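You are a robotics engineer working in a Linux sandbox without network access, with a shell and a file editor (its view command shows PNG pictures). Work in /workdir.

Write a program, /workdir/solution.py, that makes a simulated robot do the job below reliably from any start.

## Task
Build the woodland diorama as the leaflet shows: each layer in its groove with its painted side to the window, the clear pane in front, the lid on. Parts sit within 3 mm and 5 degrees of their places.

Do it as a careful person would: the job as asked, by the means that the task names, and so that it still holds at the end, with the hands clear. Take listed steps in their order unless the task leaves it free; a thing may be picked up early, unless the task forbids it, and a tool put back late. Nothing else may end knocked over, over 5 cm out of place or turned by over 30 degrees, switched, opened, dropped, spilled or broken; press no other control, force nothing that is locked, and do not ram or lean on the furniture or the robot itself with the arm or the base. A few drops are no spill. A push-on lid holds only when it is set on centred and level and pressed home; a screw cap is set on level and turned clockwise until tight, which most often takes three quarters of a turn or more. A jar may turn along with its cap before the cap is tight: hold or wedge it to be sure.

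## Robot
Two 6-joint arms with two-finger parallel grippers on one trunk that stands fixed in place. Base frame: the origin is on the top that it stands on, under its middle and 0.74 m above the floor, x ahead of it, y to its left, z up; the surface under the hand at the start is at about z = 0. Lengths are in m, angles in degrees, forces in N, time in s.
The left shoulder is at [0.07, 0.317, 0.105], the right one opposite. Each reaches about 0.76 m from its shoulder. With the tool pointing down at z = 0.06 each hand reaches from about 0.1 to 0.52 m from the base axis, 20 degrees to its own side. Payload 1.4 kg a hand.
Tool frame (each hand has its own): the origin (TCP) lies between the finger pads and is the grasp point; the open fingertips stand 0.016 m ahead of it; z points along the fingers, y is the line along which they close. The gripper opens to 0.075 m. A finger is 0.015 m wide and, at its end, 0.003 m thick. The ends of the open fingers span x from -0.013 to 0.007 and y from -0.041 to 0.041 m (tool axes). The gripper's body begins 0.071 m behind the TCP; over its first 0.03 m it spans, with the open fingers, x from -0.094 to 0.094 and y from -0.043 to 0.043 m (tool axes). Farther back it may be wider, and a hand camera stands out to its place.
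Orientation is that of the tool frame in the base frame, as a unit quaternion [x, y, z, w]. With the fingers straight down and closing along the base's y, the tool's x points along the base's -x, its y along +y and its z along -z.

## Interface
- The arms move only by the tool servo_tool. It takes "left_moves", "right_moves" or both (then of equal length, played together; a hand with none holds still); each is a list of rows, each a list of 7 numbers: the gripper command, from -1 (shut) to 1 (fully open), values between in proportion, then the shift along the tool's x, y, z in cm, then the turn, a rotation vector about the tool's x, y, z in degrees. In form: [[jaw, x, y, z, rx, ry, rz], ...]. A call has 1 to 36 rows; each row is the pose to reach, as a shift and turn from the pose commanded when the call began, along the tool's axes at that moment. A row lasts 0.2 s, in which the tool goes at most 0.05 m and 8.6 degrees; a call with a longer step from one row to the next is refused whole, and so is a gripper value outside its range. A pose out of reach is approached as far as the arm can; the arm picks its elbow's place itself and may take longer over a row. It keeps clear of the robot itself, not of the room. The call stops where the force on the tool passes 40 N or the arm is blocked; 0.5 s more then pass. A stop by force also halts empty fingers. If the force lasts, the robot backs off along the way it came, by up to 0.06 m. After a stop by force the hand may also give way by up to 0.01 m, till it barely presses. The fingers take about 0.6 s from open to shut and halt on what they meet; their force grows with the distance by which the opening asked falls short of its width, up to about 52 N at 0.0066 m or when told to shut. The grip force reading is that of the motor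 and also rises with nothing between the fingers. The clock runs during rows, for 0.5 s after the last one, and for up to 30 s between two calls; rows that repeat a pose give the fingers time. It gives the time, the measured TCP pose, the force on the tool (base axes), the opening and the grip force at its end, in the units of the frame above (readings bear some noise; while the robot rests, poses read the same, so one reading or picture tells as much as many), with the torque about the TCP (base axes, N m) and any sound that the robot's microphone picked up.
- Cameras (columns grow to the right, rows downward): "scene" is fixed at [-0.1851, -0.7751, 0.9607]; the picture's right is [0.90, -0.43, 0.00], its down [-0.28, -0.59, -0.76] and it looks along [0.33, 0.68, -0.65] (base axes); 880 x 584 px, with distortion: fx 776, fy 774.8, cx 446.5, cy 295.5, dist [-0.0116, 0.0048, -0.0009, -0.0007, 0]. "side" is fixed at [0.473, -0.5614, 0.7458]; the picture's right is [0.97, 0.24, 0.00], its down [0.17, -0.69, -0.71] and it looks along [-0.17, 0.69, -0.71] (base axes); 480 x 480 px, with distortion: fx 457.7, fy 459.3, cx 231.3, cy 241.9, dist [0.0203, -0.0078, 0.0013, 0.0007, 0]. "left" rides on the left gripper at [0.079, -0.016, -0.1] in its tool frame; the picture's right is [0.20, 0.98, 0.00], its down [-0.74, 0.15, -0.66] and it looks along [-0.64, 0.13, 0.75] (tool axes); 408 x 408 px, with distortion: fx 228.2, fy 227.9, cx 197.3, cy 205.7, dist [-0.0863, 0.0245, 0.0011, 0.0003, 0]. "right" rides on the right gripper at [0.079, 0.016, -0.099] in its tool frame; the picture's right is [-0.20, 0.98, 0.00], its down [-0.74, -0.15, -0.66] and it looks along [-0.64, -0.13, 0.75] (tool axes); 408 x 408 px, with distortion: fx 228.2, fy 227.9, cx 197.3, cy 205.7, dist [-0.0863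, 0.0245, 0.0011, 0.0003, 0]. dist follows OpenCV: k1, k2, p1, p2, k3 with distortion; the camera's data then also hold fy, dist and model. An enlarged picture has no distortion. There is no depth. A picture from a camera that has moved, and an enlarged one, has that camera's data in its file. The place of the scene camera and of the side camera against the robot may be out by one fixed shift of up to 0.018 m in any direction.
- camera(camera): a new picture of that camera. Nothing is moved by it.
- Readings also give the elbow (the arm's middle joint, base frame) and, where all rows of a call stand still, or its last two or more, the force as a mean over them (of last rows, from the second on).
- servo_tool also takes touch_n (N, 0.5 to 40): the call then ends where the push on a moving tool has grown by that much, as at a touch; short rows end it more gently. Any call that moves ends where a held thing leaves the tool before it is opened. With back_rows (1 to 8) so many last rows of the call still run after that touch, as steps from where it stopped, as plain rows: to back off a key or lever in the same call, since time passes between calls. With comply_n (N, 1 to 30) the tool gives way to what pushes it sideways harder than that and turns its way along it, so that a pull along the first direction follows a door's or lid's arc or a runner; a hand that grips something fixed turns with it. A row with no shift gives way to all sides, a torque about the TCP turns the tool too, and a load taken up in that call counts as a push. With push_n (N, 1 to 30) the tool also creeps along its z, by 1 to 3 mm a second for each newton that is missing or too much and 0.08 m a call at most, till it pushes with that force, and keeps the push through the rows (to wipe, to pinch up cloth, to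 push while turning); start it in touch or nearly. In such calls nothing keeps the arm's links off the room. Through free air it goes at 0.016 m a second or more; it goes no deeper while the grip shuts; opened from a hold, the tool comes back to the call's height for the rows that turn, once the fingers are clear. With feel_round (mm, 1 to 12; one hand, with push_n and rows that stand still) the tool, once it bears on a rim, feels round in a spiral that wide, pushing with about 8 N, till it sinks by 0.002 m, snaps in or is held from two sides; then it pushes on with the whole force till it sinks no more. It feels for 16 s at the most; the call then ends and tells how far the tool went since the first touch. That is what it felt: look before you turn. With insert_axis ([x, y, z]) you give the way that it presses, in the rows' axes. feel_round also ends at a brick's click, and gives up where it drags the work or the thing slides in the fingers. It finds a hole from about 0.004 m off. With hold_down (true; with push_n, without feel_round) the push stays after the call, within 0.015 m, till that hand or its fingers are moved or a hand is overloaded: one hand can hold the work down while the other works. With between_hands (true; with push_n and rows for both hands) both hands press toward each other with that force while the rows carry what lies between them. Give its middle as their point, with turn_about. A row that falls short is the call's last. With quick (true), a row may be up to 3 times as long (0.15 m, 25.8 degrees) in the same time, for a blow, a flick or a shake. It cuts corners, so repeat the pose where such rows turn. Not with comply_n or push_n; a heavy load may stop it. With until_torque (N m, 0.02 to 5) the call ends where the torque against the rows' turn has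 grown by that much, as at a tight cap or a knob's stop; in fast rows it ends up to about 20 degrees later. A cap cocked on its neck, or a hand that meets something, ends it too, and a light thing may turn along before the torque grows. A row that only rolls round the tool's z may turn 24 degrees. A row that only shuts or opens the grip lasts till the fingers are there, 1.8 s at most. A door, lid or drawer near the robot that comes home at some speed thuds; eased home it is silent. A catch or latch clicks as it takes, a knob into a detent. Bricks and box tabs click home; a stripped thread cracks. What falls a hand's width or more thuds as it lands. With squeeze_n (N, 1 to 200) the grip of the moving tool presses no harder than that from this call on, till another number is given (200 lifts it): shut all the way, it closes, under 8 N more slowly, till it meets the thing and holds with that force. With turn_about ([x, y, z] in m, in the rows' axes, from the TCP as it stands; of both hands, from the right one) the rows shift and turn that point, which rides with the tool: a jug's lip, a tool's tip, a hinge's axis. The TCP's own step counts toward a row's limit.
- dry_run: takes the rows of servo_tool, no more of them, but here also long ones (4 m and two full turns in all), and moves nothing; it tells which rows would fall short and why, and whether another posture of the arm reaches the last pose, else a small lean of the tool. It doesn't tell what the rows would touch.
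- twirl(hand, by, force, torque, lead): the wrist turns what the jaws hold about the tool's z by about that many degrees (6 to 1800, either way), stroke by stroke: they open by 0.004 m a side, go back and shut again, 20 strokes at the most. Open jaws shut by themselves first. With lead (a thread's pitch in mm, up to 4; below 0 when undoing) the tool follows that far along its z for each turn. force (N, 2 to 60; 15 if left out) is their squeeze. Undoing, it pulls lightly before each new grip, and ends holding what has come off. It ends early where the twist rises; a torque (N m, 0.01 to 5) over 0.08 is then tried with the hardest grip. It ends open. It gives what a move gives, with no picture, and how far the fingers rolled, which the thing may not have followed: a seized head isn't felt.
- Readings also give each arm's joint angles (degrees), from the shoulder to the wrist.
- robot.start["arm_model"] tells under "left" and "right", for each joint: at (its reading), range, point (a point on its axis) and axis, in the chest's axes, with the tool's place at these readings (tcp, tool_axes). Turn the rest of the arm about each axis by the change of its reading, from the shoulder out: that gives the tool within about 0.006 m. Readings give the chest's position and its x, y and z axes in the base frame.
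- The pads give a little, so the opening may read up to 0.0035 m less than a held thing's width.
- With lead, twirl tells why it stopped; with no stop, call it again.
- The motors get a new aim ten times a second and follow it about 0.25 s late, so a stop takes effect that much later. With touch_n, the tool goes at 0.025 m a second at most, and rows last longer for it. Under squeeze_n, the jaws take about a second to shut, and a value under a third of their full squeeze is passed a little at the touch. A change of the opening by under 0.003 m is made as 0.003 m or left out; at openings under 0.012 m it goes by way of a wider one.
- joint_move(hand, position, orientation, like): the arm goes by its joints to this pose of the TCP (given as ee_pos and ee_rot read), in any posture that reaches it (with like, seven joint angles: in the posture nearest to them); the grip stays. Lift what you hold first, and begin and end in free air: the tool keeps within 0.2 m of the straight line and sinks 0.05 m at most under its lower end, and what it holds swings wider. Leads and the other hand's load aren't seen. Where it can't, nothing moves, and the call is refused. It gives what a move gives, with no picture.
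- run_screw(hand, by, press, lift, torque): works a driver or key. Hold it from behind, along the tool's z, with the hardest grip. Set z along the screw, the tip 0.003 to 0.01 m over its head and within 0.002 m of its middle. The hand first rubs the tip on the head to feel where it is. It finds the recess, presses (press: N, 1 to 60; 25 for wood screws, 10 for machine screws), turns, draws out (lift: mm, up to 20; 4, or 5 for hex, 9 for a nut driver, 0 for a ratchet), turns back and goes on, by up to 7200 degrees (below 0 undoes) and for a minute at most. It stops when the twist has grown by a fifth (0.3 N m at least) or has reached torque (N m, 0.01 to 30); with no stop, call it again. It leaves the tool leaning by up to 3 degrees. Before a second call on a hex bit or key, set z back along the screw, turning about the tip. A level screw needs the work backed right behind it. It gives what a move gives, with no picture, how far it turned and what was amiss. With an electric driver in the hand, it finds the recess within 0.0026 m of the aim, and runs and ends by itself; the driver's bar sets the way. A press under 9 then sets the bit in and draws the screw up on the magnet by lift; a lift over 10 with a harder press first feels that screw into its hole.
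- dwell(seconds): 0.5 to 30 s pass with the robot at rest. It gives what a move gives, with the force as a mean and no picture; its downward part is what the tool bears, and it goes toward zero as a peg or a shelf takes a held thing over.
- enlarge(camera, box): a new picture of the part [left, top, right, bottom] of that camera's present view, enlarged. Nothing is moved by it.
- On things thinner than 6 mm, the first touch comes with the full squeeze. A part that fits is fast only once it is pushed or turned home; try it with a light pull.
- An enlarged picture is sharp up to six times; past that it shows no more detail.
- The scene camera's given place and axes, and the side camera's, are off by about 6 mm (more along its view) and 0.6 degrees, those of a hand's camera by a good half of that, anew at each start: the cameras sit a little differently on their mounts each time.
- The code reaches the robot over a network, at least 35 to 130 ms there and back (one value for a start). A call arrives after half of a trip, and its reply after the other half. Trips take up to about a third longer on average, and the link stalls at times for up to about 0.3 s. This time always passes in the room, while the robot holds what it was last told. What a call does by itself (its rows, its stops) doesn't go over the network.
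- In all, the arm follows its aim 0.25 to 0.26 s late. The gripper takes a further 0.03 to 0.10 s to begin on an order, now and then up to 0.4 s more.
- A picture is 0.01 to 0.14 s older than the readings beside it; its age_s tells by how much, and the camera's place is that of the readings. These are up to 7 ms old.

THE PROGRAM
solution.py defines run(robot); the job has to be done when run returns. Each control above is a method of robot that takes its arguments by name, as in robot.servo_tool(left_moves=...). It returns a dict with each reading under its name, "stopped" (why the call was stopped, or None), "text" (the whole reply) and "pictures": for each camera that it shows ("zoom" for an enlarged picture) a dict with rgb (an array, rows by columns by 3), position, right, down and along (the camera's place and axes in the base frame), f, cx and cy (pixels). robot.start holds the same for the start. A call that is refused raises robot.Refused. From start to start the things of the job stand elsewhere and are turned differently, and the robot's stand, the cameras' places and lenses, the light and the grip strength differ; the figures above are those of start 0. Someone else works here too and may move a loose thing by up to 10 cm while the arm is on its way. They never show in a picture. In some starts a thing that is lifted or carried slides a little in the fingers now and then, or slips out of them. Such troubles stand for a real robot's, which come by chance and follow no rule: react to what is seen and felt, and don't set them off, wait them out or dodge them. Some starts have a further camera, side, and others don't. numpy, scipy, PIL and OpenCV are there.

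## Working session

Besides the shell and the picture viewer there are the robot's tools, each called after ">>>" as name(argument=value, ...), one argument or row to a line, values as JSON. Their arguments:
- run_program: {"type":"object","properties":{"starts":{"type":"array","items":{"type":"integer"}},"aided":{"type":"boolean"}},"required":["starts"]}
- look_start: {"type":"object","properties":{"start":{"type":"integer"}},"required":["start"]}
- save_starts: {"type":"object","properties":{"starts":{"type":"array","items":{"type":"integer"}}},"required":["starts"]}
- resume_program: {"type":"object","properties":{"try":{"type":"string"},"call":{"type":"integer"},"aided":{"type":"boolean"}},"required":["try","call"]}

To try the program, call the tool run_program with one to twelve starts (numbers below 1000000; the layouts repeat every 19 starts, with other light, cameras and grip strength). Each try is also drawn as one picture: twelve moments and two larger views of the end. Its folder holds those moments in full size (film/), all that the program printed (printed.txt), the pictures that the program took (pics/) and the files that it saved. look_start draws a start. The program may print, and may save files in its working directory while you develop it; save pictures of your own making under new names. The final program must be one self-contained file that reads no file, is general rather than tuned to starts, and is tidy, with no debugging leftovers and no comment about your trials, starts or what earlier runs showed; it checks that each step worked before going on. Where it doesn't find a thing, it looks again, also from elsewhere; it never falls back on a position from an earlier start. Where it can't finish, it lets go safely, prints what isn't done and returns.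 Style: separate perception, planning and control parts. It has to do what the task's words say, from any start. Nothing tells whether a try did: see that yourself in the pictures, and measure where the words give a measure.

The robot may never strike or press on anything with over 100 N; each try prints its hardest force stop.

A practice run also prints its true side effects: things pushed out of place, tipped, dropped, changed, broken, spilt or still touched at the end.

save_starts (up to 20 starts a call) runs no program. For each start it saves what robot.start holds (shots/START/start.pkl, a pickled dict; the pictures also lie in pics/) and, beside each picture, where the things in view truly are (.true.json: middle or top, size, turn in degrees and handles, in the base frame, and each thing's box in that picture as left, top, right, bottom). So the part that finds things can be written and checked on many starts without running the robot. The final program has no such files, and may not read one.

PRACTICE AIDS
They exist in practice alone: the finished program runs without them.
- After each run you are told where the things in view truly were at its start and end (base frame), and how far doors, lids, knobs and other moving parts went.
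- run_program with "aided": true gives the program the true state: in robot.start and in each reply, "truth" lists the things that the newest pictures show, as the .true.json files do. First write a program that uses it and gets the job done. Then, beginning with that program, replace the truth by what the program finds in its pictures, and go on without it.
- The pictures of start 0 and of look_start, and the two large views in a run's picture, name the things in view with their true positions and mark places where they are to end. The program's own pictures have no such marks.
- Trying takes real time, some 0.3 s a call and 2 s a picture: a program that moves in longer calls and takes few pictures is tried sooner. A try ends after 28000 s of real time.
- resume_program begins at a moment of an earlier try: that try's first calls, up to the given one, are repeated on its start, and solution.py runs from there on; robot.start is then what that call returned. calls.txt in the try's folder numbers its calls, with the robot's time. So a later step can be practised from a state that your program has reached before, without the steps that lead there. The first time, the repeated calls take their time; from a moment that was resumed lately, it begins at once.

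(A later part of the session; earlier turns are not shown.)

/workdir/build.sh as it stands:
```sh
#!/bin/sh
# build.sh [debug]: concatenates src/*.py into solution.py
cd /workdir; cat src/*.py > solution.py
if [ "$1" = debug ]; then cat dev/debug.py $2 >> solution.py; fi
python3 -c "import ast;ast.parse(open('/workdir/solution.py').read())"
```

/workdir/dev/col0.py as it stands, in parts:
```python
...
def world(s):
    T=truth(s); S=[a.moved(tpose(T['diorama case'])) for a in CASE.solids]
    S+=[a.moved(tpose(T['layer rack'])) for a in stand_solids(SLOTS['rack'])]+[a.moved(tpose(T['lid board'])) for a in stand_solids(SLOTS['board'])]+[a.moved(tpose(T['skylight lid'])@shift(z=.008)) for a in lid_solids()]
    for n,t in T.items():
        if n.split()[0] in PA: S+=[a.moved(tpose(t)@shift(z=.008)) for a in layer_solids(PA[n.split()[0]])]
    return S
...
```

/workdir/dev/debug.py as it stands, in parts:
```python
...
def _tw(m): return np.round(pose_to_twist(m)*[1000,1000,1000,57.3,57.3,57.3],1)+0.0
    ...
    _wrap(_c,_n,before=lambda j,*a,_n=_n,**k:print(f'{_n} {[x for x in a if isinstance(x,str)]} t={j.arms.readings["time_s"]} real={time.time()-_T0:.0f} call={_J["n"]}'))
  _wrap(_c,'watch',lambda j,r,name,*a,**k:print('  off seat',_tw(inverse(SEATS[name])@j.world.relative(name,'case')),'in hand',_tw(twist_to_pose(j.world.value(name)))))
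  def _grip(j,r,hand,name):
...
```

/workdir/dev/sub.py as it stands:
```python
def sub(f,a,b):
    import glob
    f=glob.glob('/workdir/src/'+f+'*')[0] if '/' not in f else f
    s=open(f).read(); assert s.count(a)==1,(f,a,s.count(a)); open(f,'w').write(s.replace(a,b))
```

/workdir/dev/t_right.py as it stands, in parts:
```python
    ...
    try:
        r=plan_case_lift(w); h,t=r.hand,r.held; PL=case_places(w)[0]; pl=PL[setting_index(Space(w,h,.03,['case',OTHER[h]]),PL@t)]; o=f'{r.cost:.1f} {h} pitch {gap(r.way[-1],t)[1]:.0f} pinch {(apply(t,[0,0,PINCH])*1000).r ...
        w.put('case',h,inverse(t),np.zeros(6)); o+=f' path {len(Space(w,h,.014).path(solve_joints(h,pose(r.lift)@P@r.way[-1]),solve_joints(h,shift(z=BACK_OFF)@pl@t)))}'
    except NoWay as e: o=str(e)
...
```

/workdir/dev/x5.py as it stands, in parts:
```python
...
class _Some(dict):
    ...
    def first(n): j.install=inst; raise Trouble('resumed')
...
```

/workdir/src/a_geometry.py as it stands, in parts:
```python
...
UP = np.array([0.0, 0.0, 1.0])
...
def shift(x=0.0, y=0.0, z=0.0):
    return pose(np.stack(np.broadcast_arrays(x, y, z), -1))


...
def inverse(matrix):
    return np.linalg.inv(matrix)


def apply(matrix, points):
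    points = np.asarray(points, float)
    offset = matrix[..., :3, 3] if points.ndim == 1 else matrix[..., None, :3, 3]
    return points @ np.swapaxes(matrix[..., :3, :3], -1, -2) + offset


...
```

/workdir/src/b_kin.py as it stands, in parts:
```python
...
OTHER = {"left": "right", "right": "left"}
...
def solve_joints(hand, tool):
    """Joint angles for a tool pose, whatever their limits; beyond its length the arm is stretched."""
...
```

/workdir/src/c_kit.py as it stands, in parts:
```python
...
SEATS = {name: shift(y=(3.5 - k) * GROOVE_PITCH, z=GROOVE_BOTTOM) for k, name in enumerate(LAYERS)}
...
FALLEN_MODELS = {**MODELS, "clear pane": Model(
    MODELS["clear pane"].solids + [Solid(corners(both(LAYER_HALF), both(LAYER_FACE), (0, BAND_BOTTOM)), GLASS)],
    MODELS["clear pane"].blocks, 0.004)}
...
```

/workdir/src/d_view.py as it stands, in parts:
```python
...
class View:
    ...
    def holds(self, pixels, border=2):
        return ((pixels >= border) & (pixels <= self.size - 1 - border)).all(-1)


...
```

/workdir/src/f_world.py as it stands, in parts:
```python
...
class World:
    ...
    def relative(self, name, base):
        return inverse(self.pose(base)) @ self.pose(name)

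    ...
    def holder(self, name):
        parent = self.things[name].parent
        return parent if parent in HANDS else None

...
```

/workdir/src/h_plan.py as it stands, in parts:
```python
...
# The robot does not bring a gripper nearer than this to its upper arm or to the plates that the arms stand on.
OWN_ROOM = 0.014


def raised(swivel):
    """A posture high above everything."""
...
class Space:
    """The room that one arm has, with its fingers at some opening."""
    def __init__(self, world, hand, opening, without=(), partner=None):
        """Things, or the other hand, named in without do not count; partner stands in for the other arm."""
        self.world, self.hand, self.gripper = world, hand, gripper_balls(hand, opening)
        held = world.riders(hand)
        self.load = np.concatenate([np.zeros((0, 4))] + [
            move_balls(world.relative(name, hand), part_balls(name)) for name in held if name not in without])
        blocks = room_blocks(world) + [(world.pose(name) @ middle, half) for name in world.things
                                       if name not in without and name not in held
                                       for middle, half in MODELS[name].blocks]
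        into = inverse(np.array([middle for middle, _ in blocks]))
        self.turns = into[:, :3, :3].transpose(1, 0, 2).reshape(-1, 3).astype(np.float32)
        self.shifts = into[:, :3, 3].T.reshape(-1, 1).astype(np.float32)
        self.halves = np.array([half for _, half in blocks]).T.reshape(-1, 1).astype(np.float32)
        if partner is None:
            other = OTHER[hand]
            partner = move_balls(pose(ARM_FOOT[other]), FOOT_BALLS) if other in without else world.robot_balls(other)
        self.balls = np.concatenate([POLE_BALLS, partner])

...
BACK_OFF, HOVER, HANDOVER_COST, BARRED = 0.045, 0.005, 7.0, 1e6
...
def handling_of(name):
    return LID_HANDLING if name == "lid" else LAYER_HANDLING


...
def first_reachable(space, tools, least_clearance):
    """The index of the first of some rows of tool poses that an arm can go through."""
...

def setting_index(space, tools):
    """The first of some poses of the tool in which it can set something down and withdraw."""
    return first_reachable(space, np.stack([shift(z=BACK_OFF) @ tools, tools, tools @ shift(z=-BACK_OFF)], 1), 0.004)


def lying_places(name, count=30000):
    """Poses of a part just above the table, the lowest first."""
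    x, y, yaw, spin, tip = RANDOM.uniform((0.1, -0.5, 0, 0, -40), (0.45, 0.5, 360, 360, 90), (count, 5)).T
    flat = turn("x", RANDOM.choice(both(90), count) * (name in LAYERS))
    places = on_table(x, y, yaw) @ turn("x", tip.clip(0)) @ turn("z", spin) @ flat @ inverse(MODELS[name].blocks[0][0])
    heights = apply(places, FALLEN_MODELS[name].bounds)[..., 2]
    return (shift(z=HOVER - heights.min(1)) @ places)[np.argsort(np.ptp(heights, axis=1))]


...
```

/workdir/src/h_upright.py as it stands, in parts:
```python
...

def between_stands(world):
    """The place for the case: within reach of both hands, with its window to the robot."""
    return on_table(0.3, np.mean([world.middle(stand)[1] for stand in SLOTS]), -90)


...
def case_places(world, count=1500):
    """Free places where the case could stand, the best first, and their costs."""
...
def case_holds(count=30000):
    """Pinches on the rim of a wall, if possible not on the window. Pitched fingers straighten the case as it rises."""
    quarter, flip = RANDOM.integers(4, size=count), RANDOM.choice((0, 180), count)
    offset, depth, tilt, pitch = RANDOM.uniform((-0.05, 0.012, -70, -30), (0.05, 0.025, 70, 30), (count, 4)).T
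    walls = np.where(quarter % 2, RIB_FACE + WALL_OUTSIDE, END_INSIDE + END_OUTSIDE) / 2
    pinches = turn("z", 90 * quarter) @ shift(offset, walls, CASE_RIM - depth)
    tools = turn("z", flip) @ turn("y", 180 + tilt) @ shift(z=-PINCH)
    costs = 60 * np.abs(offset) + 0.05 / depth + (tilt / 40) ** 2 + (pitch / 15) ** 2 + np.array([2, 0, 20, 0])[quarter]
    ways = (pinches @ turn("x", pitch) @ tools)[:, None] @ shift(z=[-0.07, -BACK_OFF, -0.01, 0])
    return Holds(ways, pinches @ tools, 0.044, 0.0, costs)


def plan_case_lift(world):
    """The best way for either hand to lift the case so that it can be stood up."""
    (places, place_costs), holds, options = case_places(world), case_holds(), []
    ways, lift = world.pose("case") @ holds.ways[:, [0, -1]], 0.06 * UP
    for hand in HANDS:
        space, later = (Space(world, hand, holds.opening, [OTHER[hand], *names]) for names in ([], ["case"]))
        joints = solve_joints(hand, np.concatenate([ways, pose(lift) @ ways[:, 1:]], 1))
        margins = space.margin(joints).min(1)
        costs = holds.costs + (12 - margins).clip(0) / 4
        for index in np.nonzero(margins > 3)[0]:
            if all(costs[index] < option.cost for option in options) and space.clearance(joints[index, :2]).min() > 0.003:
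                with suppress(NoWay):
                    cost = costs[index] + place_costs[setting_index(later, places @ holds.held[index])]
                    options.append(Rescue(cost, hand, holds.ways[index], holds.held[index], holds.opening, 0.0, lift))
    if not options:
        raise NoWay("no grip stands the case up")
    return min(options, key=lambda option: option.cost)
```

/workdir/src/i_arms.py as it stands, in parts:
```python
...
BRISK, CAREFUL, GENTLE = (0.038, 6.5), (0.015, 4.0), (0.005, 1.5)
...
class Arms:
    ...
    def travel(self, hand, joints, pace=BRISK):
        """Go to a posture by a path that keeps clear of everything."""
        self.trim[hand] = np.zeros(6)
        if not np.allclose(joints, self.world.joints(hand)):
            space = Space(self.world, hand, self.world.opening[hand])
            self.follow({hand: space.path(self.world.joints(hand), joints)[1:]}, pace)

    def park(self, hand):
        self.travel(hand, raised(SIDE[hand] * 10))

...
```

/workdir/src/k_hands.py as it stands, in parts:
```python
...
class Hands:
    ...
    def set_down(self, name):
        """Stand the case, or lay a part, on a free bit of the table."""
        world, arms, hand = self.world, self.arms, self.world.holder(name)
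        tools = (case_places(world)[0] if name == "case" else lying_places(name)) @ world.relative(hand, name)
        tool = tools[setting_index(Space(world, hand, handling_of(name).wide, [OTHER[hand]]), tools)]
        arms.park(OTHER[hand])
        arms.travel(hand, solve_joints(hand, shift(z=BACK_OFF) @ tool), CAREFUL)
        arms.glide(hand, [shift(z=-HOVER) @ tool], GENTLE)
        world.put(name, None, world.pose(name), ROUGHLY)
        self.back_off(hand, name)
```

View /workdir/v/a.png

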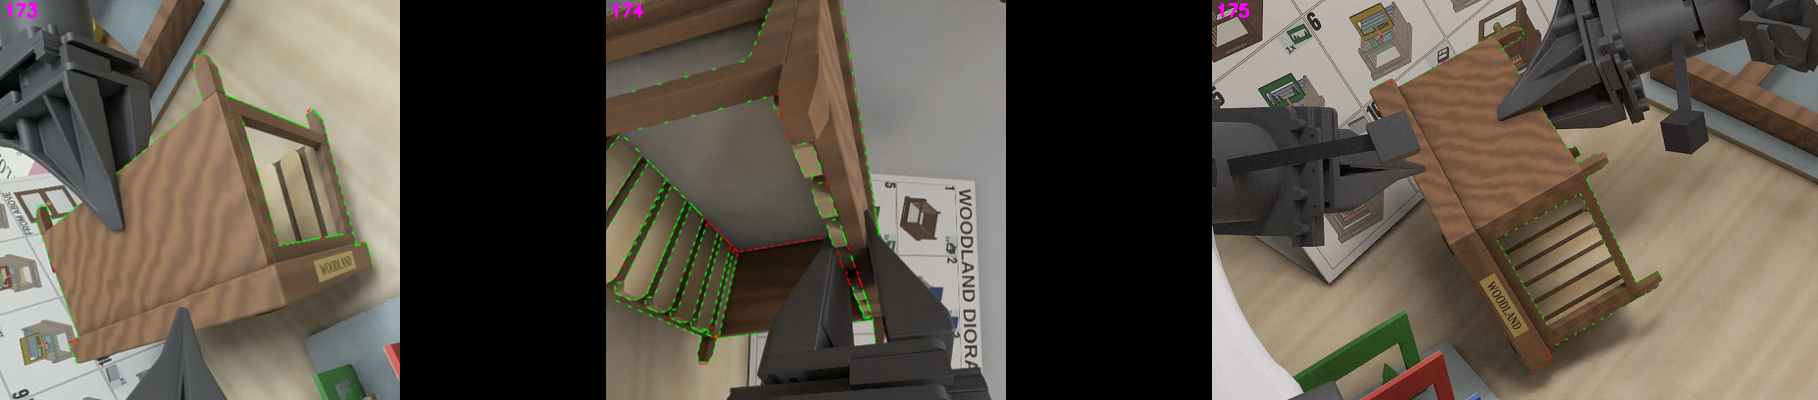

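```bash
cd /workdir/dev && export OMP_NUM_THREADS=1 OPENBLAS_NUM_THREADS=1 && python3 - <<'E'
from sub import sub
sub('/workdir/dev/debug.py',"_tw(inverse(SEATS[name])@j.world.relative(name,'case')),'in hand'","_tw(inverse(SEATS.get(name,np.eye(4)))@j.world.relative(name,'case')),'in hand'")
sub('h_p','''OWN_ROOM = 0.014
''','''OWN_ROOM = 0.014
# The case is so heavy that an arm hangs this much below its command with it.
CASE_DROOP = 0.04
''')
sub('h_p','''for name in held if name not in without])
''','''for name in held if name not in without])
        self.load[:, 3] += CASE_DROOP * ("case" in held)
''')
sub('h_p','''def setting_index(space, tools):
    """The first of some poses of the tool in which it can set something down and withdraw."""
    return first_reachable(space, np.stack([shift(z=BACK_OFF) @ tools, tools, tools @ shift(z=-BACK_OFF)], 1), 0.004)
''','''def setting_way(space, tools, height):
    """The first of some poses of the tool to which it can come down, and from which it can withdraw: its index and the way."""
    ways = np.stack([shift(z=height) @ tools, tools, tools @ shift(z=-BACK_OFF)], 1)
    index = first_reachable(space, ways, 0.004)
    return index, ways[index, :2]
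''')
sub('h_p','''def lying_places(name, count=30000):
    """Poses of a part just above the table, the lowest first."""
''','''def laying_way(world, name, count=30000):
    """The tool's way down with a held part, to just above a free bit of the table; the part lies as low as it can."""
''')
sub('h_p','''    heights = apply(places, FALLEN_MODELS[name].bounds)[..., 2]
    return (shift(z=HOVER - heights.min(1)) @ places)[np.argsort(np.ptp(heights, axis=1))]
''','''    heights, hand = apply(places, FALLEN_MODELS[name].bounds)[..., 2], world.holder(name)
    tools = (shift(z=HOVER - heights.min(1)) @ places)[np.argsort(np.ptp(heights, axis=1))] @ world.relative(hand, name)
    return setting_way(Space(world, hand, handling_of(name).wide, [OTHER[hand]]), tools, BACK_OFF)[1]
''')
sub('h_u','''def between_stands''','''CASE_OPENING, CASE_LIFT = 0.044, CASE_DROOP + 0.05


def between_stands''')
sub('h_u',"pinches @ tools, 0.044,","pinches @ tools, CASE_OPENING,")
sub('h_u',"0.06 * UP","CASE_LIFT * UP")
sub('h_u',"place_costs[setting_index(later, places @ holds.held[index])]","place_costs[setting_way(later, places @ holds.held[index], CASE_LIFT)[0]]")
open('/workdir/src/h_upright.py','a').write('''

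def standing_way(world):
    """The tool's way down with the held case, to just above the best place that it can reach."""
    hand = world.holder("case")
    space = Space(world, hand, CASE_OPENING, [OTHER[hand], "case"])
    return setting_way(space, case_places(world)[0] @ world.relative(hand, "case"), CASE_LIFT)[1]
''')
sub('k_','''        tools = (case_places(world)[0] if name == "case" else lying_places(name)) @ world.relative(hand, name)
        tool = tools[setting_index(Space(world, hand, handling_of(name).wide, [OTHER[hand]]), tools)]
        arms.park(OTHER[hand])
        arms.travel(hand, solve_joints(hand, shift(z=BACK_OFF) @ tool), CAREFUL)
''','''        above, tool = standing_way(world) if name == "case" else laying_way(world, name)
        arms.park(OTHER[hand])
        arms.travel(hand, solve_joints(hand, above), CAREFUL)
''')
t='/workdir/dev/t_right.py'
sub(t,"PL[setting_index(Space(w,h,.03,['case',OTHER[h]]),PL@t)]","PL[setting_way(Space(w,h,.03,['case',OTHER[h]]),PL@t,CASE_LIFT)[0]]")
sub(t,"shift(z=BACK_OFF)@pl@t","shift(z=CASE_LIFT)@pl@t")
E
grep -n "lying_places\|setting_index" ../src/*.py *.py | cut -c1-100; python3 t_right.py 1 | cut -c1-150; cd ..; ./build.sh debug
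```

```text
4 3 [ 0.4 -0.1] opens to -120 3.7 right pitch 10 pinch [-67.   5.  82.] tilt 10 z 0.14 to [ 0.3 -0.2] -86 path 4 1.6s
0 2 [0.28 0.2 ] opens to -38 3.7 right pitch 10 pinch [67. -5. 79.] tilt 39 z 0.10 to [0.29 0.09] -88 path 4 0.9s
1 3 [0.33 0.15] opens to -152 4.9 left pitch 2 pinch [ 3. 83. 80.] tilt 26 z 0.08 to [0.31 0.09] -90 path 3 3.3s
2 1 [ 0.26 -0.23] opens to -80 25.7 right pitch 20 pinch [-17. -83.  79.] tilt 36 z 0.06 to [ 0.3  -0.21] -92 path 5 1.7s
3 3 [0.25 0.15] opens to -166 6.9 left pitch 1 pinch [-4. 83. 87.] tilt 49 z 0.08 to [0.3  0.08] -92 path 4 2.8s
4 3 [ 0.4 -0.1] opens to -120 3.0 right pitch 12 pinch [-67.   2.  78.] tilt 13 z 0.14 to [ 0.3  -0.16] -92 path 4 1.3s
5 1 [ 0.26 -0.21] opens to -17 no grip stands the case up 0.6s
6 2 [0.35 0.11] opens to 171 3.8 right pitch 6 pinch [-67.  -2.  80.] tilt 42 z 0.10 to [0.3  0.06] -86 path 2 1.3s
7 3 [ 0.3  -0.13] opens to -32 no grip stands the case up 0.6s
8 2 [0.37 0.  ] opens to -76 3.6 right pitch 4 pinch [67. -5. 83.] tilt 34 z 0.10 to [0.3 0.1] -87 path 4 1.0s
9 1 [ 0.27 -0.27] opens to 141 5.9 right pitch 14 pinch [-1. 83. 79.] tilt 36 z 0.08 to [ 0.3 -0.2] -95 path 5 6.1s
10 0 [0.32 0.13] opens to 4 no grip stands the case up 0.6s
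11 2 [ 0.21 -0.18] opens to -179 4.1 right pitch 14 pinch [67. -1. 79.] tilt 36 z 0.09 to [ 0.3 -0.2] -93 path 4 2.0s
12 2 [0.28 0.07] opens to 156 5.2 right pitch 21 pinch [67. -2. 79.] tilt 37 z 0.09 to [0.3 0.1] -91 path 3 1.9s
13 3 [0.39 0.05] opens to -140 4.6 left pitch 2 pinch [-67.   1.  79.] tilt 44 z 0.14 to [0.29 0.1 ] -90 path 4 2.4s
14 2 [0.34 0.05] opens to -87 4.2 right pitch 12 pinch [-67.  -1.  80.] tilt 32 z 0.09 to [0.3  0.06] -76 path 4 1.0s
15 1 [0.26 0.09] opens to -149 3.8 right pitch 10 pinch [67.  9. 82.] tilt 23 z 0.14 to [0.3  0.09] -86 path 3 1.8s
16 2 [0.29 0.14] opens to -160 3.4 left pitch 1 pinch [-67.  -3.  78.] tilt 35 z 0.10 to [0.29 0.1 ] -93 path 3 1.6s
17 2 [ 0.22 -0.26] opens to 84 5.0 left pitch 13 pinch [-67.  -1.  87.] tilt 23 z 0.09 to [ 0.28 -0.14] -92 path 2 1.8s
18 2 [ 0.33 -0.23] opens to -81 6.3 right pitch 17 pinch [-67.   4.  79.] tilt 37 z 0.09 to [ 0.3  -0.19] -90 path 4 1.8s
```

>>> run_program(
  starts=[194,213,203,204,205,206,207,208],
)

```text
start 194: the program ran to its end; ended at 218 s after 117 calls; force stops 0; side effects: dio case is still touched; picture: runs/026_start194/film.png
truly, at the start (base frame, m): diorama case middle [0.396, -0.097, 0.082], turned 99.0 degrees; blue sky layer middle [0.304, 0.103, 0.058], turned -105.0 degrees; purple mountain layer middle [0.174, 0.138, 0.058], turned -105.0 degrees; teal hill layer middle [0.226, -0.435, 0.058], turned -87.0 degrees; green fir layer middle [0.392, 0.081, 0.058], turned -105.0 degrees; yellow fence layer middle [0.261, 0.115, 0.058], turned -105.0 degrees; red toadstool layer middle [0.348, 0.092, 0.058], turned -105.0 degrees; black bough layer middle [0.217, 0.126, 0.058], turned -105.0 degrees; clear pane middle [0.184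, -0.437, 0.058], turned -87.0 degrees; skylight lid middle [0.348, -0.429, 0.036], turned -87.0 degrees; lid board middle [0.306, -0.431, 0.014], turned -87.0 degrees; ledger paper pad middle [0.58, 0.31, 0.006], turned -93.0 degrees; layer rack middle [0.283, 0.109, 0.014], turned -105.0 degrees; floral paper pad middle [0.58, -0.575, 0.006], turned -88.0 degrees
truly, at the end (base frame, m): diorama case middle [0.326, -0.294, 0.215], turned 80.0 degrees; blue sky layer middle [0.304, 0.103, 0.058], turned -105.0 degrees; purple mountain layer middle [0.174, 0.138, 0.058], turned -105.0 degrees; teal hill layer middle [0.226, -0.435, 0.058], turned -87.0 degrees; green fir layer middle [0.392, 0.081, 0.058], turned -105.0 degrees; yellow fence layer middle [0.261, 0.115, 0.058], turned -105.0 degrees; red toadstool layer middle [0.348, 0.092, 0.058], turned -105.0 degrees; black bough layer middle [0.217, 0.126, 0.058], turned -105.0 degrees; clear pane middle [0.184, -0.437, 0.058], turned -87.0 degrees; skylight lid middle [0.348, -0.429, 0.036], turned -87.0 degrees; lid board middle [0.306, -0.431, 0.014], turned -87.0 degrees; ledger paper pad middle [0.58, 0.31, 0.006], turned -93.0 degrees; diorama leaflet middle [0.604, -0.22, 0.133], turned -90.0 degrees; layer rack middle [0.283, 0.109, 0.014], turned -105.0 degrees; floral paper pad middle [0.58, -0.575, 0.006], turned -88.0 degrees
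done=0 real=324 cpu=99 calls=117 right hand has no room for what it holds. | right hand has no room for what it holds. | right hand has no room for what it holds. | right hand has no room for what it holds. | right hand has no room for what it holds. | right hand has no room for what it holds. | right hand has no room for what it holds. | right hand has no room for what it holds. | right hand has no room for what it holds. | right hand has no room for what it holds. | Gave up: case could not be put in place. Not in place: blue

start 213: the program ran to its end; ended at 653 s after 327 calls; force stops 0; side effects: none; picture: runs/026_start213/film.png
truly, at the start (base frame, m): diorama case middle [0.396, -0.097, 0.082], turned 99.0 degrees; blue sky layer middle [0.304, 0.103, 0.058], turned -105.0 degrees; purple mountain layer middle [0.174, 0.138, 0.058], turned -105.0 degrees; teal hill layer middle [0.226, -0.435, 0.058], turned -87.0 degrees; green fir layer middle [0.392, 0.081, 0.058], turned -105.0 degrees; yellow fence layer middle [0.261, 0.115, 0.058], turned -105.0 degrees; red toadstool layer middle [0.348, 0.092, 0.058], turned -105.0 degrees; black bough layer middle [0.217, 0.126, 0.058], turned -105.0 degrees; clear pane middle [0.184, -0.437, 0.058], turned -87.0 degrees; skylight lid middle [0.348, -0.429, 0.036], turned -87.0 degrees; lid board middle [0.306, -0.431, 0.014], turned -87.0 degrees; ledger paper pad middle [0.58, 0.31, 0.006], turned -93.0 degrees; layer rack middle [0.283, 0.109, 0.014], turned -105.0 degrees; floral paper pad middle [0.58, -0.575, 0.006], turned -88.0 degrees
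truly, at the end (base frame, m): diorama case middle [0.287, -0.148, 0.062], turned -86.0 degrees; blue sky layer middle [0.356, -0.143, 0.072], turned -86.0 degrees; purple mountain layer middle [0.336, -0.145, 0.072], turned -86.0 degrees; teal hill layer middle [0.317, -0.147, 0.072], turned -86.0 degrees; green fir layer middle [0.297, -0.147, 0.072], turned -86.0 degrees; yellow fence layer middle [0.276, -0.148, 0.072], turned -86.0 degrees; red toadstool layer middle [0.256, -0.149, 0.072], turned -86.0 degrees; black bough layer middle [0.237, -0.151, 0.072], turned -86.0 degrees; clear pane middle [0.217, -0.153, 0.072], turned -86.0 degrees; skylight lid middle [0.286, -0.148, 0.125], turned -86.0 degrees; lid board middle [0.306, -0.431, 0.014], turned -87.0 degrees; diorama leaflet middle [0.604, -0.22, 0.133], turned -90.0 degrees; ledger paper pad middle [0.58, 0.31, 0.006], turned -93.0 degrees; layer rack middle [0.283, 0.108, 0.014], turned -105.0 degrees; floral paper pad middle [0.58, -0.575, 0.006], turned -88.0 degrees
done=9 real=759 cpu=160 calls=327

start 203: the program ran to its end; ended at 720 s after 400 calls; force stops 0; side effects: none; picture: runs/026_start203/film.png
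truly, at the start (base frame, m): diorama case middle [0.389, 0.129, 0.062], turned -115.0 degrees; blue sky layer middle [0.338, 0.425, 0.058], turned -69.0 degrees; purple mountain layer middle [0.212, 0.376, 0.058], turned -69.0 degrees; teal hill layer middle [0.279, -0.213, 0.058], turned -91.0 degrees; green fir layer middle [0.422, 0.458, 0.058], turned -69.0 degrees; yellow fence layer middle [0.296, 0.409, 0.058], turned -69.0 degrees; red toadstool layer middle [0.38, 0.442, 0.058], turned -69.0 degrees; black bough layer middle [0.254, 0.393, 0.058], turned -69.0 degrees; clear pane middle [0.237, -0.212, 0.058], turned -91.0 degrees; skylight lid middle [0.401, -0.215, 0.036], turned -91.0 degrees; lid board middle [0.359, -0.214, 0.014], turned -91.0 degrees; layer rack middle [0.318, 0.417, 0.014], turned -69.0 degrees; floral paper pad middle [0.63, -0.325, 0.006], turned -88.0 degrees; door lever middle [-0.111, 0.772, 0.281], turned to -0.0 degrees (shut 0.0, open 40.0); diorama leaflet middle [0.625, 0.06, 0.133], turned -90.0 degrees
truly, at the end (base frame, m): diorama case middle [0.389, 0.129, 0.062], turned -115.0 degrees; blue sky layer middle [0.452, 0.099, 0.072], turned -115.0 degrees; purple mountain layer middle [0.434, 0.108, 0.072], turned -115.0 degrees; teal hill layer middle [0.415, 0.116, 0.072], turned -115.0 degrees; green fir layer middle [0.397, 0.124, 0.072], turned -115.0 degrees; yellow fence layer middle [0.379, 0.133, 0.072], turned -115.0 degrees; red toadstool layer middle [0.361, 0.141, 0.072], turned -115.0 degrees; black bough layer middle [0.343, 0.149, 0.072], turned -115.0 degrees; clear pane middle [0.325, 0.158, 0.072], turned -115.0 degrees; skylight lid middle [0.388, 0.129, 0.125], turned -115.0 degrees; layer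 rack middle [0.317, 0.419, 0.014], turned -69.0 degrees; lid board middle [0.359, -0.214, 0.014], turned -91.0 degrees; floral paper pad middle [0.63, -0.325, 0.006], turned -88.0 degrees; ledger paper pad middle [0.63, 0.56, 0.006], turned -93.0 degrees
truly, parts that move: door lever turns from 0 (shut) to 40 (open) degrees: -0 at the start, -0 to -0 on the way, -0 at the end
done=9 real=790 cpu=97 calls=400 stopped in row 7 (right hand): held thing left tool; command

start 204: the program ran to its end; ended at 466 s after 273 calls; force stops 0; side effects: none; picture: runs/026_start204/film.png
truly, at the start (base frame, m): diorama case middle [0.324, 0.108, 0.062], turned -63.0 degrees; blue sky layer middle [0.384, 0.378, 0.058], turned -88.0 degrees; purple mountain layer middle [0.249, 0.372, 0.058], turned -88.0 degrees; teal hill layer middle [0.239, -0.238, 0.058], turned -95.0 degrees; green fir layer middle [0.474, 0.382, 0.058], turned -88.0 degrees; yellow fence layer middle [0.339, 0.376, 0.058], turned -88.0 degrees; red toadstool layer middle [0.429, 0.38, 0.058], turned -88.0 degrees; black bough layer middle [0.294, 0.374, 0.058], turned -88.0 degrees; clear pane middle [0.197, -0.234, 0.058], turned -95.0 degrees; skylight lid middle [0.36, -0.25, 0.036], turned -95.0 degrees; lid board middle [0.318, -0.246, 0.014], turned -95.0 degrees; floral paper pad middle [0.63, -0.325, 0.006], turned -88.0 degrees; layer rack middle [0.362, 0.377, 0.014], turned -88.0 degrees; door lever middle [-0.111, 0.772, 0.281], turned to -0.0 degrees (shut 0.0, open 40.0); diorama leaflet middle [0.624, 0.04, 0.133], turned -93.0 degrees
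truly, at the end (base frame, m): diorama case middle [0.324, 0.108, 0.062], turned -63.0 degrees; blue sky layer middle [0.387, 0.139, 0.072], turned -63.0 degrees; purple mountain layer middle [0.368, 0.132, 0.072], turned -63.0 degrees; teal hill layer middle [0.35, 0.122, 0.072], turned -63.0 degrees; green fir layer middle [0.332, 0.113, 0.072], turned -63.0 degrees; yellow fence layer middle [0.315, 0.104, 0.072], turned -63.0 degrees; red toadstool layer middle [0.297, 0.095, 0.072], turned -63.0 degrees; black bough layer middle [0.279, 0.086, 0.072], turned -63.0 degrees; clear pane middle [0.261, 0.078, 0.072], turned -63.0 degrees; skylight lid middle [0.323, 0.107, 0.125], turned -63.0 degrees; layer rack middle [0.362, 0.377, 0.014], turned -88.0 degrees; lid board middle [0.318, -0.246, 0.014], turned -95.0 degrees; floral paper pad middle [0.63, -0.325, 0.006], turned -88.0 degrees; ledger paper pad middle [0.63, 0.56, 0.006], turned -93.0 degrees; diorama leaflet middle [0.624, 0.04, 0.133], turned -93.0 degrees
truly, parts that move: door lever turns from 0 (shut) to 40 (open) degrees: -0 at the start, -0 to -0 on the way, -0 at the end
done=9 real=530 cpu=55 calls=273

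start 205: the program ran to its end; ended at 477 s after 269 calls; force stops 0; side effects: none; picture: runs/026_start205/film.png
truly, at the start (base frame, m): diorama case middle [0.245, 0.119, 0.062], turned -82.0 degrees; blue sky layer middle [0.351, 0.422, 0.058], turned -90.0 degrees; purple mountain layer middle [0.216, 0.422, 0.058], turned -90.0 degrees; teal hill layer middle [0.24, -0.196, 0.058], turned -116.0 degrees; green fir layer middle [0.441, 0.422, 0.058], turned -90.0 degrees; yellow fence layer middle [0.306, 0.422, 0.058], turned -90.0 degrees; red toadstool layer middle [0.396, 0.422, 0.058], turned -90.0 degrees; black bough layer middle [0.261, 0.422, 0.058], turned -90.0 degrees; clear pane middle [0.202, -0.178, 0.058], turned -116.0 degrees; skylight lid middle [0.35, -0.249, 0.036], turned -116.0 degrees; lid board middle [0.312, -0.231, 0.014], turned -116.0 degrees; layer rack middle [0.329, 0.422, 0.014], turned -90.0 degrees; floral paper pad middle [0.63, -0.325, 0.006], turned -88.0 degrees; door lever middle [-0.111, 0.772, 0.281], turned to -0.0 degrees (shut 0.0, open 40.0); diorama leaflet middle [0.619, 0.063, 0.133], turned -89.0 degrees
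truly, at the end (base frame, m): diorama case middle [0.245, 0.119, 0.062], turned -82.0 degrees; blue sky layer middle [0.315, 0.129, 0.072], turned -82.0 degrees; purple mountain layer middle [0.294, 0.126, 0.072], turned -82.0 degrees; teal hill layer middle [0.274, 0.124, 0.072], turned -82.0 degrees; green fir layer middle [0.255, 0.121, 0.072], turned -82.0 degrees; yellow fence layer middle [0.235, 0.117, 0.072], turned -82.0 degrees; red toadstool layer middle [0.215, 0.116, 0.072], turned -82.0 degrees; black bough layer middle [0.195, 0.112, 0.072], turned -82.0 degrees; clear pane middle [0.175, 0.111, 0.072], turned -82.0 degrees; skylight lid middle [0.245, 0.119, 0.125], turned -82.0 degrees; layer rack middle [0.329, 0.422, 0.014], turned -90.0 degrees; lid board middle [0.312, -0.231, 0.014], turned -116.0 degrees; floral paper pad middle [0.63, -0.325, 0.006], turned -88.0 degrees; ledger paper pad middle [0.63, 0.56, 0.006], turned -93.0 degrees; diorama leaflet middle [0.619, 0.063, 0.133], turned -89.0 degrees
truly, parts that move: door lever turns from 0 (shut) to 40 (open) degrees: -0 at the start, -0 to -0 on the way, -0 at the end
done=9 real=542 cpu=55 calls=269

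start 206: the program ran to its end; ended at 605 s after 328 calls; force stops 0; side effects: none; picture: runs/026_start206/film.png
truly, at the start (base frame, m): diorama case middle [0.385, 0.128, 0.062], turned -99.0 degrees; blue sky layer middle [0.343, 0.41, 0.058], turned -81.0 degrees; purple mountain layer middle [0.21, 0.388, 0.058], turned -81.0 degrees; teal hill layer middle [0.278, -0.204, 0.058], turned -87.0 degrees; green fir layer middle [0.432, 0.424, 0.058], turned -81.0 degrees; yellow fence layer middle [0.299, 0.403, 0.058], turned -81.0 degrees; red toadstool layer middle [0.387, 0.417, 0.058], turned -81.0 degrees; black bough layer middle [0.254, 0.396, 0.058], turned -81.0 degrees; clear pane middle [0.236, -0.206, 0.058], turned -87.0 degrees; skylight lid middle [0.4, -0.197, 0.036], turned -87.0 degrees; lid board middle [0.358, -0.2, 0.014], turned -87.0 degrees; floral paper pad middle [0.63, -0.325, 0.006], turned -88.0 degrees; layer rack middle [0.321, 0.406, 0.014], turned -81.0 degrees; door lever middle [-0.111, 0.772, 0.281], turned to -0.0 degrees (shut 0.0, open 40.0); diorama leaflet middle [0.624, 0.049, 0.133], turned -88.0 degrees
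truly, at the end (base frame, m): diorama case middle [0.402, 0.063, 0.062], turned -100.0 degrees; blue sky layer middle [0.471, 0.052, 0.072], turned -100.0 degrees; purple mountain layer middle [0.451, 0.054, 0.072], turned -100.0 degrees; teal hill layer middle [0.431, 0.059, 0.072], turned -100.0 degrees; green fir layer middle [0.412, 0.063, 0.072], turned -100.0 degrees; yellow fence layer middle [0.392, 0.064, 0.072], turned -100.0 degrees; red toadstool layer middle [0.373, 0.068, 0.072], turned -100.0 degrees; black bough layer middle [0.353, 0.071, 0.072], turned -100.0 degrees; clear pane middle [0.333, 0.075, 0.072], turned -100.0 degrees; skylight lid middle [0.401, 0.063, 0.125], turned -100.0 degrees; layer rack middle [0.322, 0.407, 0.014], turned -81.0 degrees; lid board middle [0.358, -0.2, 0.014], turned -87.0 degrees; floral paper pad middle [0.63, -0.325, 0.006], turned -88.0 degrees; ledger paper pad middle [0.63, 0.56, 0.006], turned -93.0 degrees; diorama leaflet middle [0.624, 0.049, 0.133], turned -88.0 degrees
truly, parts that move: door lever turns from 0 (shut) to 40 (open) degrees: -0 at the start, -0 to -0 on the way, -0 at the end
done=9 real=657 cpu=86 calls=328 stopped in row 5 (left hand): held thing left tool; commande

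start 207: the program ran to its end; ended at 527 s after 323 calls; force stops 0; side effects: none; picture: runs/026_start207/film.png
truly, at the start (base frame, m): diorama case middle [0.235, -0.207, 0.062], turned -113.0 degrees; blue sky layer middle [0.333, 0.122, 0.058], turned -89.0 degrees; purple mountain layer middle [0.198, 0.12, 0.058], turned -89.0 degrees; teal hill layer middle [0.211, -0.445, 0.058], turned -104.0 degrees; green fir layer middle [0.423, 0.123, 0.058], turned -89.0 degrees; yellow fence layer middle [0.288, 0.121, 0.058], turned -89.0 degrees; red toadstool layer middle [0.378, 0.122, 0.058], turned -89.0 degrees; black bough layer middle [0.243, 0.12, 0.058], turned -89.0 degrees; clear pane middle [0.17, -0.435, 0.058], turned -104.0 degrees; skylight lid middle [0.329, -0.475, 0.036], turned -104.0 degrees; diorama leaflet middle [0.573, -0.164, 0.133], turned -88.0 degrees; ledger paper pad middle [0.58, 0.31, 0.006], turned -93.0 degrees; layer rack middle [0.311, 0.121, 0.014], turned -89.0 degrees; lid board middle [0.288, -0.465, 0.014], turned -104.0 degrees; floral paper pad middle [0.58, -0.575, 0.006], turned -88.0 degrees
truly, at the end (base frame, m): diorama case middle [0.235, -0.207, 0.062], turned -113.0 degrees; blue sky layer middle [0.3, -0.234, 0.072], turned -113.0 degrees; purple mountain layer middle [0.281, -0.227, 0.072], turned -113.0 degrees; teal hill layer middle [0.263, -0.219, 0.072], turned -113.0 degrees; green fir layer middle [0.245, -0.21, 0.072], turned -113.0 degrees; yellow fence layer middle [0.226, -0.202, 0.072], turned -113.0 degrees; red toadstool layer middle [0.208, -0.194, 0.072], turned -113.0 degrees; black bough layer middle [0.189, -0.187, 0.072], turned -113.0 degrees;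 clear pane middle [0.171, -0.179, 0.072], turned -113.0 degrees; skylight lid middle [0.235, -0.207, 0.125], turned -113.0 degrees; lid board middle [0.288, -0.465, 0.014], turned -104.0 degrees; layer rack middle [0.312, 0.121, 0.014], turned -89.0 degrees; diorama leaflet middle [0.573, -0.164, 0.133], turned -88.0 degrees; ledger paper pad middle [0.58, 0.31, 0.006], turned -93.0 degrees; floral paper pad middle [0.58, -0.575, 0.006], turned -88.0 degrees
done=9 real=622 cpu=59 calls=323 clear pane caught on rim.

start 208: the program ran to its end; ended at 905 s after 553 calls; force stops 0; side effects: none; picture: runs/026_start208/film.png
truly, at the start (base frame, m): diorama case middle [0.276, -0.21, 0.062], turned -79.0 degrees; blue sky layer middle [0.268, 0.081, 0.058], turned -102.0 degrees; purple mountain layer middle [0.136, 0.11, 0.058], turned -102.0 degrees; teal hill layer middle [0.208, -0.484, 0.058], turned -80.0 degrees; green fir layer middle [0.356, 0.062, 0.058], turned -102.0 degrees; yellow fence layer middle [0.224, 0.091, 0.058], turned -102.0 degrees; red toadstool layer middle [0.312, 0.071, 0.058], turned -102.0 degrees; black bough layer middle [0.18, 0.1, 0.058], turned -102.0 degrees; clear pane middle [0.166, -0.491, 0.058], turned -80.0 degrees; skylight lid middle [0.328, -0.463, 0.036], turned -80.0 degrees; diorama leaflet middle [0.559, -0.2, 0.133], turned -90.0 degrees; ledger paper pad middle [0.58, 0.31, 0.006], turned -93.0 degrees; lid board middle [0.287, -0.47, 0.014], turned -80.0 degrees; layer rack middle [0.246, 0.086, 0.014], turned -102.0 degrees; floral paper pad middle [0.58, -0.575, 0.006], turned -88.0 degrees
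truly, at the end (base frame, m): diorama case middle [0.341, -0.174, 0.062], turned -73.0 degrees; blue sky layer middle [0.256, -0.202, 0.072], turned 108.0 degrees; purple mountain layer middle [0.274, -0.195, 0.072], turned 107.0 degrees; teal hill layer middle [0.294, -0.19, 0.072], turned 107.0 degrees; green fir layer middle [0.313, -0.184, 0.072], turned 107.0 degrees; yellow fence layer middle [0.331, -0.177, 0.072], turned 107.0 degrees; red toadstool layer middle [0.351, -0.17, 0.072], turned 107.0 degrees; black bough layer middle [0.37, -0.164, 0.072], turned 107.0 degrees; clear pane middle [0.389, -0.16, 0.072], turned 107.0 degrees; skylight lid middle [0.381, -0.463, 0.037], turned 58.0 degrees; lid board middle [0.287, -0.47, 0.014], turned -80.0 degrees; diorama leaflet middle [0.559, -0.2, 0.133], turned -90.0 degrees; ledger paper pad middle [0.58, 0.31, 0.006], turned -93.0 degrees; layer rack middle [0.247, 0.086, 0.014], turned -102.0 degrees; floral paper pad middle [0.58, -0.575, 0.006], turned -88.0 degrees
done=8 real=1037 cpu=97 calls=553 se is not where it was expected. | case is not where it was expected. | case is not where it was expected. | case is not where it was expected. | case is not where it was expected. | case is not where it was expected. | case is not where it was expected. | case is not where it was expected. | case is not where it was expected. | case is not where it was expected. | case is not where it was expected. | case is not where it was expected. | Gave up: lid could not be put in place. Not in place: lid.
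```

```bash
cd /workdir; grep -A28 '^pick_up' runs/026_start194/debug.txt | cut -c1-150 | tail -15; grep RESCUE runs/026_start194/debug.txt runs/026_start213/debug.txt; echo; grep -m1 -B4 -A22 '^Setback' runs/026_start208/debug.txt | cut -c1-130; grep -B3 -A6 'find_standing' runs/026_start206/debug.txt | cut -c1-130 | head -20
```

```text
    fit#173 left case 0.79 n101 c0.98/266 [-9.   2.  -0.7  2.5  1.  -0.6]
    fit#174 right case 0.60 n329 c0.46/187 [ 5.8  3.  -1.   0.4 -0.5  0.4]
    fit#175 scene case 0.72 n85 c0.92/267 [ 1.4 -0.7 -0.1 -0.1 -0.1  0.3]
  off seat [0. 0. 0. 0. 0. 0.] in hand [-1.8  4.2 -1.5  2.8  0.4  0. ]
set_down ['case'] t=190.2 real=256 call=60
Setback: the right hand has no room for what it holds.
take_stock ['case'] t=190.2 real=256 call=60
    fit#176 right case 0.59 n329 c0.47/196 [ 0.5  0.   0.1 -0.1 -0.3  0. ]
    fit#177 left case 0.80 n101 c0.97/278 [-0.3  0.1  0.   0.1  0.2  0. ]
    fit#178 left case 0.79 n101 c0.98/280 [-0.3 -0.2  0.2 -0.1  0.2  0. ]
    fit#179 right case 0.63 n332 c0.48/198 [ 0.2  0.1 -0.1  0.  -0.1  0. ]
    fit#180 scene case 0.73 n85 c0.91/257 [ 0.3 -0.3 -0.2 -0.1  0.   0.1]
  off seat [0. 0. 0. 0. 0. 0.] in hand [-1.5  4.1 -1.4  2.8  0.3  0. ]
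set_down ['case'] t=190.2 real=260 call=65
Setback: the right hand has no room for what it holds.
runs/026_start194/debug.txt:  RESCUE case 6.6 right tip[67 30 75] pitch7
runs/026_start213/debug.txt:  RESCUE case 3.1 right tip[-67  13  71] pitch7

    fit#58 scene case 0.15 n453 c0.55/275 [0.  1.2 0.  0.  0.  0.1]
    fit#59 scene blue layer 0.84 n77 c0.97/95 [ 0.7 -1.5 -1.4  0.2  0.7  0.2]
    fit#60 side case 0.21 n144 c0.64/93 [-3.7  0.6  0.1  0.   0.   0.4]
    fit#61 side blue layer 0.00 n0 c-1.00/0 [0. 0. 0. 0. 0. 0.]
Setback: the case is not where it was expected.
take_stock ['blue layer'] t=69.6 real=97 call=30
locate ['case'] t=69.6 real=97 call=30
    fit#62 right case 0.40 n429 c0.71/211 [-5.8  3.3  1.8  0.2  0.2  2.7]
    fit#63 left case 0.28 n411 c0.59/112 [-0.4  0.5  0.4  0.   0.  -0.1]
    fit#64 scene case 0.18 n443 c0.57/271 [-0.9  3.5  0.   0.   0.   2.8]
    fit#65 side case 0.23 n143 c0.61/96 [-1.3  2.7  0.   0.   0.  -0.7]
find_standing ['case'] t=69.6 real=101 call=34
    fit#66 scene case 0.62 n339 c0.86/225 [ 3.  -1.2  0.   0.   0.  -3.9]
    fit#67 scene case 0.37 n432 c0.72/241 [ 7.8 -4.4  0.   0.   0.  -6.3]
    fit#68 scene case 0.08 n355 c0.47/254 [-42.8   0.7   0.    0.    0.    2.8]
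    fit#69 scene case 0.39 n214 c0.71/215 [16.7 14.2  0.   0.   0.  -8.6]
    fit#70 left blue layer 0.82 n97 c0.93/243 [ 0.2  0.1  0.2 -0.1 -0.3  0. ]
    fit#71 right blue layer 0.83 n100 c0.96/245 [ 0.3 -0.3 -0.3  0.   0.2 -0.1]
hand_over ['blue layer'] t=69.6 real=106 call=37
      call38 right rows2 lag [ 0.2  0.3 -0.2  0.3  0.6 -0.6] strain 2.2 F [0.3, 0.4, -0.6] w 0.036 
      call39 right rows18 lag [ 0.   0.2 -0.3 -0.3 -0.4  0.5] strain 3.0 F [-1.4, 0.9, -1.5] w 0.036 
      call40 left rows20 lag [-0.2  0.   0.1 -1.  -0.3 -0.8] strain 3.0 F [0.8, -0.8, 0.1] w 0.0031 
      call41 right rows21 lag [-0.2  0.1  0.  -0.3  0.8  0.2] strain 1.0 F [-1.3, 0.2, -1.5] w 0.036 
    fit#72 left blue layer 0.80 n98 c0.70/241 [-0.1  0.1  0.   0.   0.3 -0.1]
    fit#73 right blue layer 0.84 n114 c0.67/296 [-0.3 -0.6 -0.5  0.4  0.   0.5]
    fit#74 scene blue layer 0.81 n158 c0.64/295 [-2.9 -0.9 -2.5  0.   1.3 -0.3]
  off seat [ 196.2  -26.7  347.7  -71.3   83.9 -119.7] in hand [0.2 0.1 0.9 0.  0.4 0. ]
```

```bash
cd /workdir/dev && export OMP_NUM_THREADS=1 OPENBLAS_NUM_THREADS=1; grep FIND ../runs/026_start194/debug.txt ../runs/026_start213/debug.txt | cut -c1-170; grep " case " ../runs/026_start208/debug.txt | grep fit | sed -n '24,40p' | cut -c1-90; cat show.py; python3 show.py 026_start208 66
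```

```text
../runs/026_start194/debug.txt:  FIND#0 case OnGround 4 score 0.25 middle [401.3 -91.   81.4] y [-0.87, 0.48, 0.06] z [-0.48, -0.87, -0.06]
../runs/026_start194/debug.txt:  FIND#1 case OnGround 8 score 0.23 middle [401.3 -90.5  80.8] y [-0.88, 0.48, 0.04] z [-0.48, -0.88, -0.07]
../runs/026_start213/debug.txt:  FIND#0 case OnGround 4 score 0.19 middle [399.9 -91.1  81.3] y [0.88, -0.48, -0.06] z [-0.48, -0.87, -0.08]
../runs/026_start213/debug.txt:  FIND#1 case OnGround 8 score 0.21 middle [398.9 -93.1  80.7] y [0.87, -0.49, -0.06] z [-0.49, -0.87, -0.06]
../runs/026_start213/debug.txt:  FIND#2 case OnGround 4 score 0.40 middle [ 290.  -146.8   61.2] y [1.0, 0.07, -0.01] z [0.01, 0.01, 1.0]
../runs/026_start213/debug.txt:  FIND#3 case OnGround 8 score 0.36 middle [ 290.5 -146.7   60.8] y [1.0, 0.07, -0.0] z [0.0, -0.01, 1.0]
    fit#82 right case 0.56 n306 c0.83/237 [ 1.5  0.9  0.9  0.2 -0.5 -0.1]
    fit#84 left case 0.54 n354 c0.81/98 [-2.3  1.9  0.4  0.1  0.2 -0.1]
    fit#86 scene case 0.28 n79 c0.69/61 [-0.1  2.   0.   0.   0.  -0.2]
    fit#88 right case 0.57 n303 c0.81/235 [ 0.3  0.5  0.1  0.1 -0.1  0. ]
    fit#90 left case 0.58 n333 c0.84/131 [-1.  -0.4  0.9  0.   0.2  0.1]
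    fit#92 scene case 0.21 n52 c0.72/66 [-0.1  1.1  0.  -0.1  0.   0.2]
    fit#94 right case 0.57 n295 c0.88/221 [0.  0.2 0.  0.  0.  0. ]
    fit#96 left case 0.58 n335 c0.83/117 [ 0.6 -0.3  0.1  0.1  0.   0. ]
    fit#98 scene case 0.22 n41 c0.70/41 [ 0.1  1.1  0.  -0.1  0.   0.2]
    fit#100 left case 0.65 n491 c0.89/384 [ 0.4  0.  -0.4  0.  -0.1  0. ]
    fit#102 right case 0.54 n315 c0.79/424 [ 0.   0.  -0.1  0.   0.   0. ]
    fit#104 scene case 0.50 n76 c0.82/270 [-0.3 -0.1  0.   0.   0.1  0. ]
    fit#120 right case 0.68 n480 c0.92/185 [ 0.3 -0.4  0.5  0.  -0.1 -0.1]
    fit#122 left case 0.63 n303 c0.83/121 [-0.4 -0.6  0.   0.   0.   0.1]
    fit#124 right case 0.66 n480 c0.86/166 [ 0.   0.   0.   0.  -0.1 -0.1]
    fit#126 left case 0.62 n371 c0.84/243 [ 0.2 -0.3  0.   0.1  0.   0.1]
    fit#128 right case 0.64 n485 c0.90/196 [ 0.1  0.1 -0.2  0.  -0.1  0. ]
# show.py run idx... : overlays of logged fits (suffix r = raw)
from common import *
L=loadlog(sys.argv[1]); ims=[]
for a in sys.argv[2:]:
    e=L['log'][int(a.rstrip('r'))]; w=restore(L,e['world']); v=logview(e['view'])
    ims.append(overlay(v,[],1) if a.endswith('r') else drawfit(w,v,e['name'],e['fit'][0]))
sheet(ims,min(3,len(ims)) if len(ims)!=4 else 2,size=400,labels=sys.argv[2:])
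```

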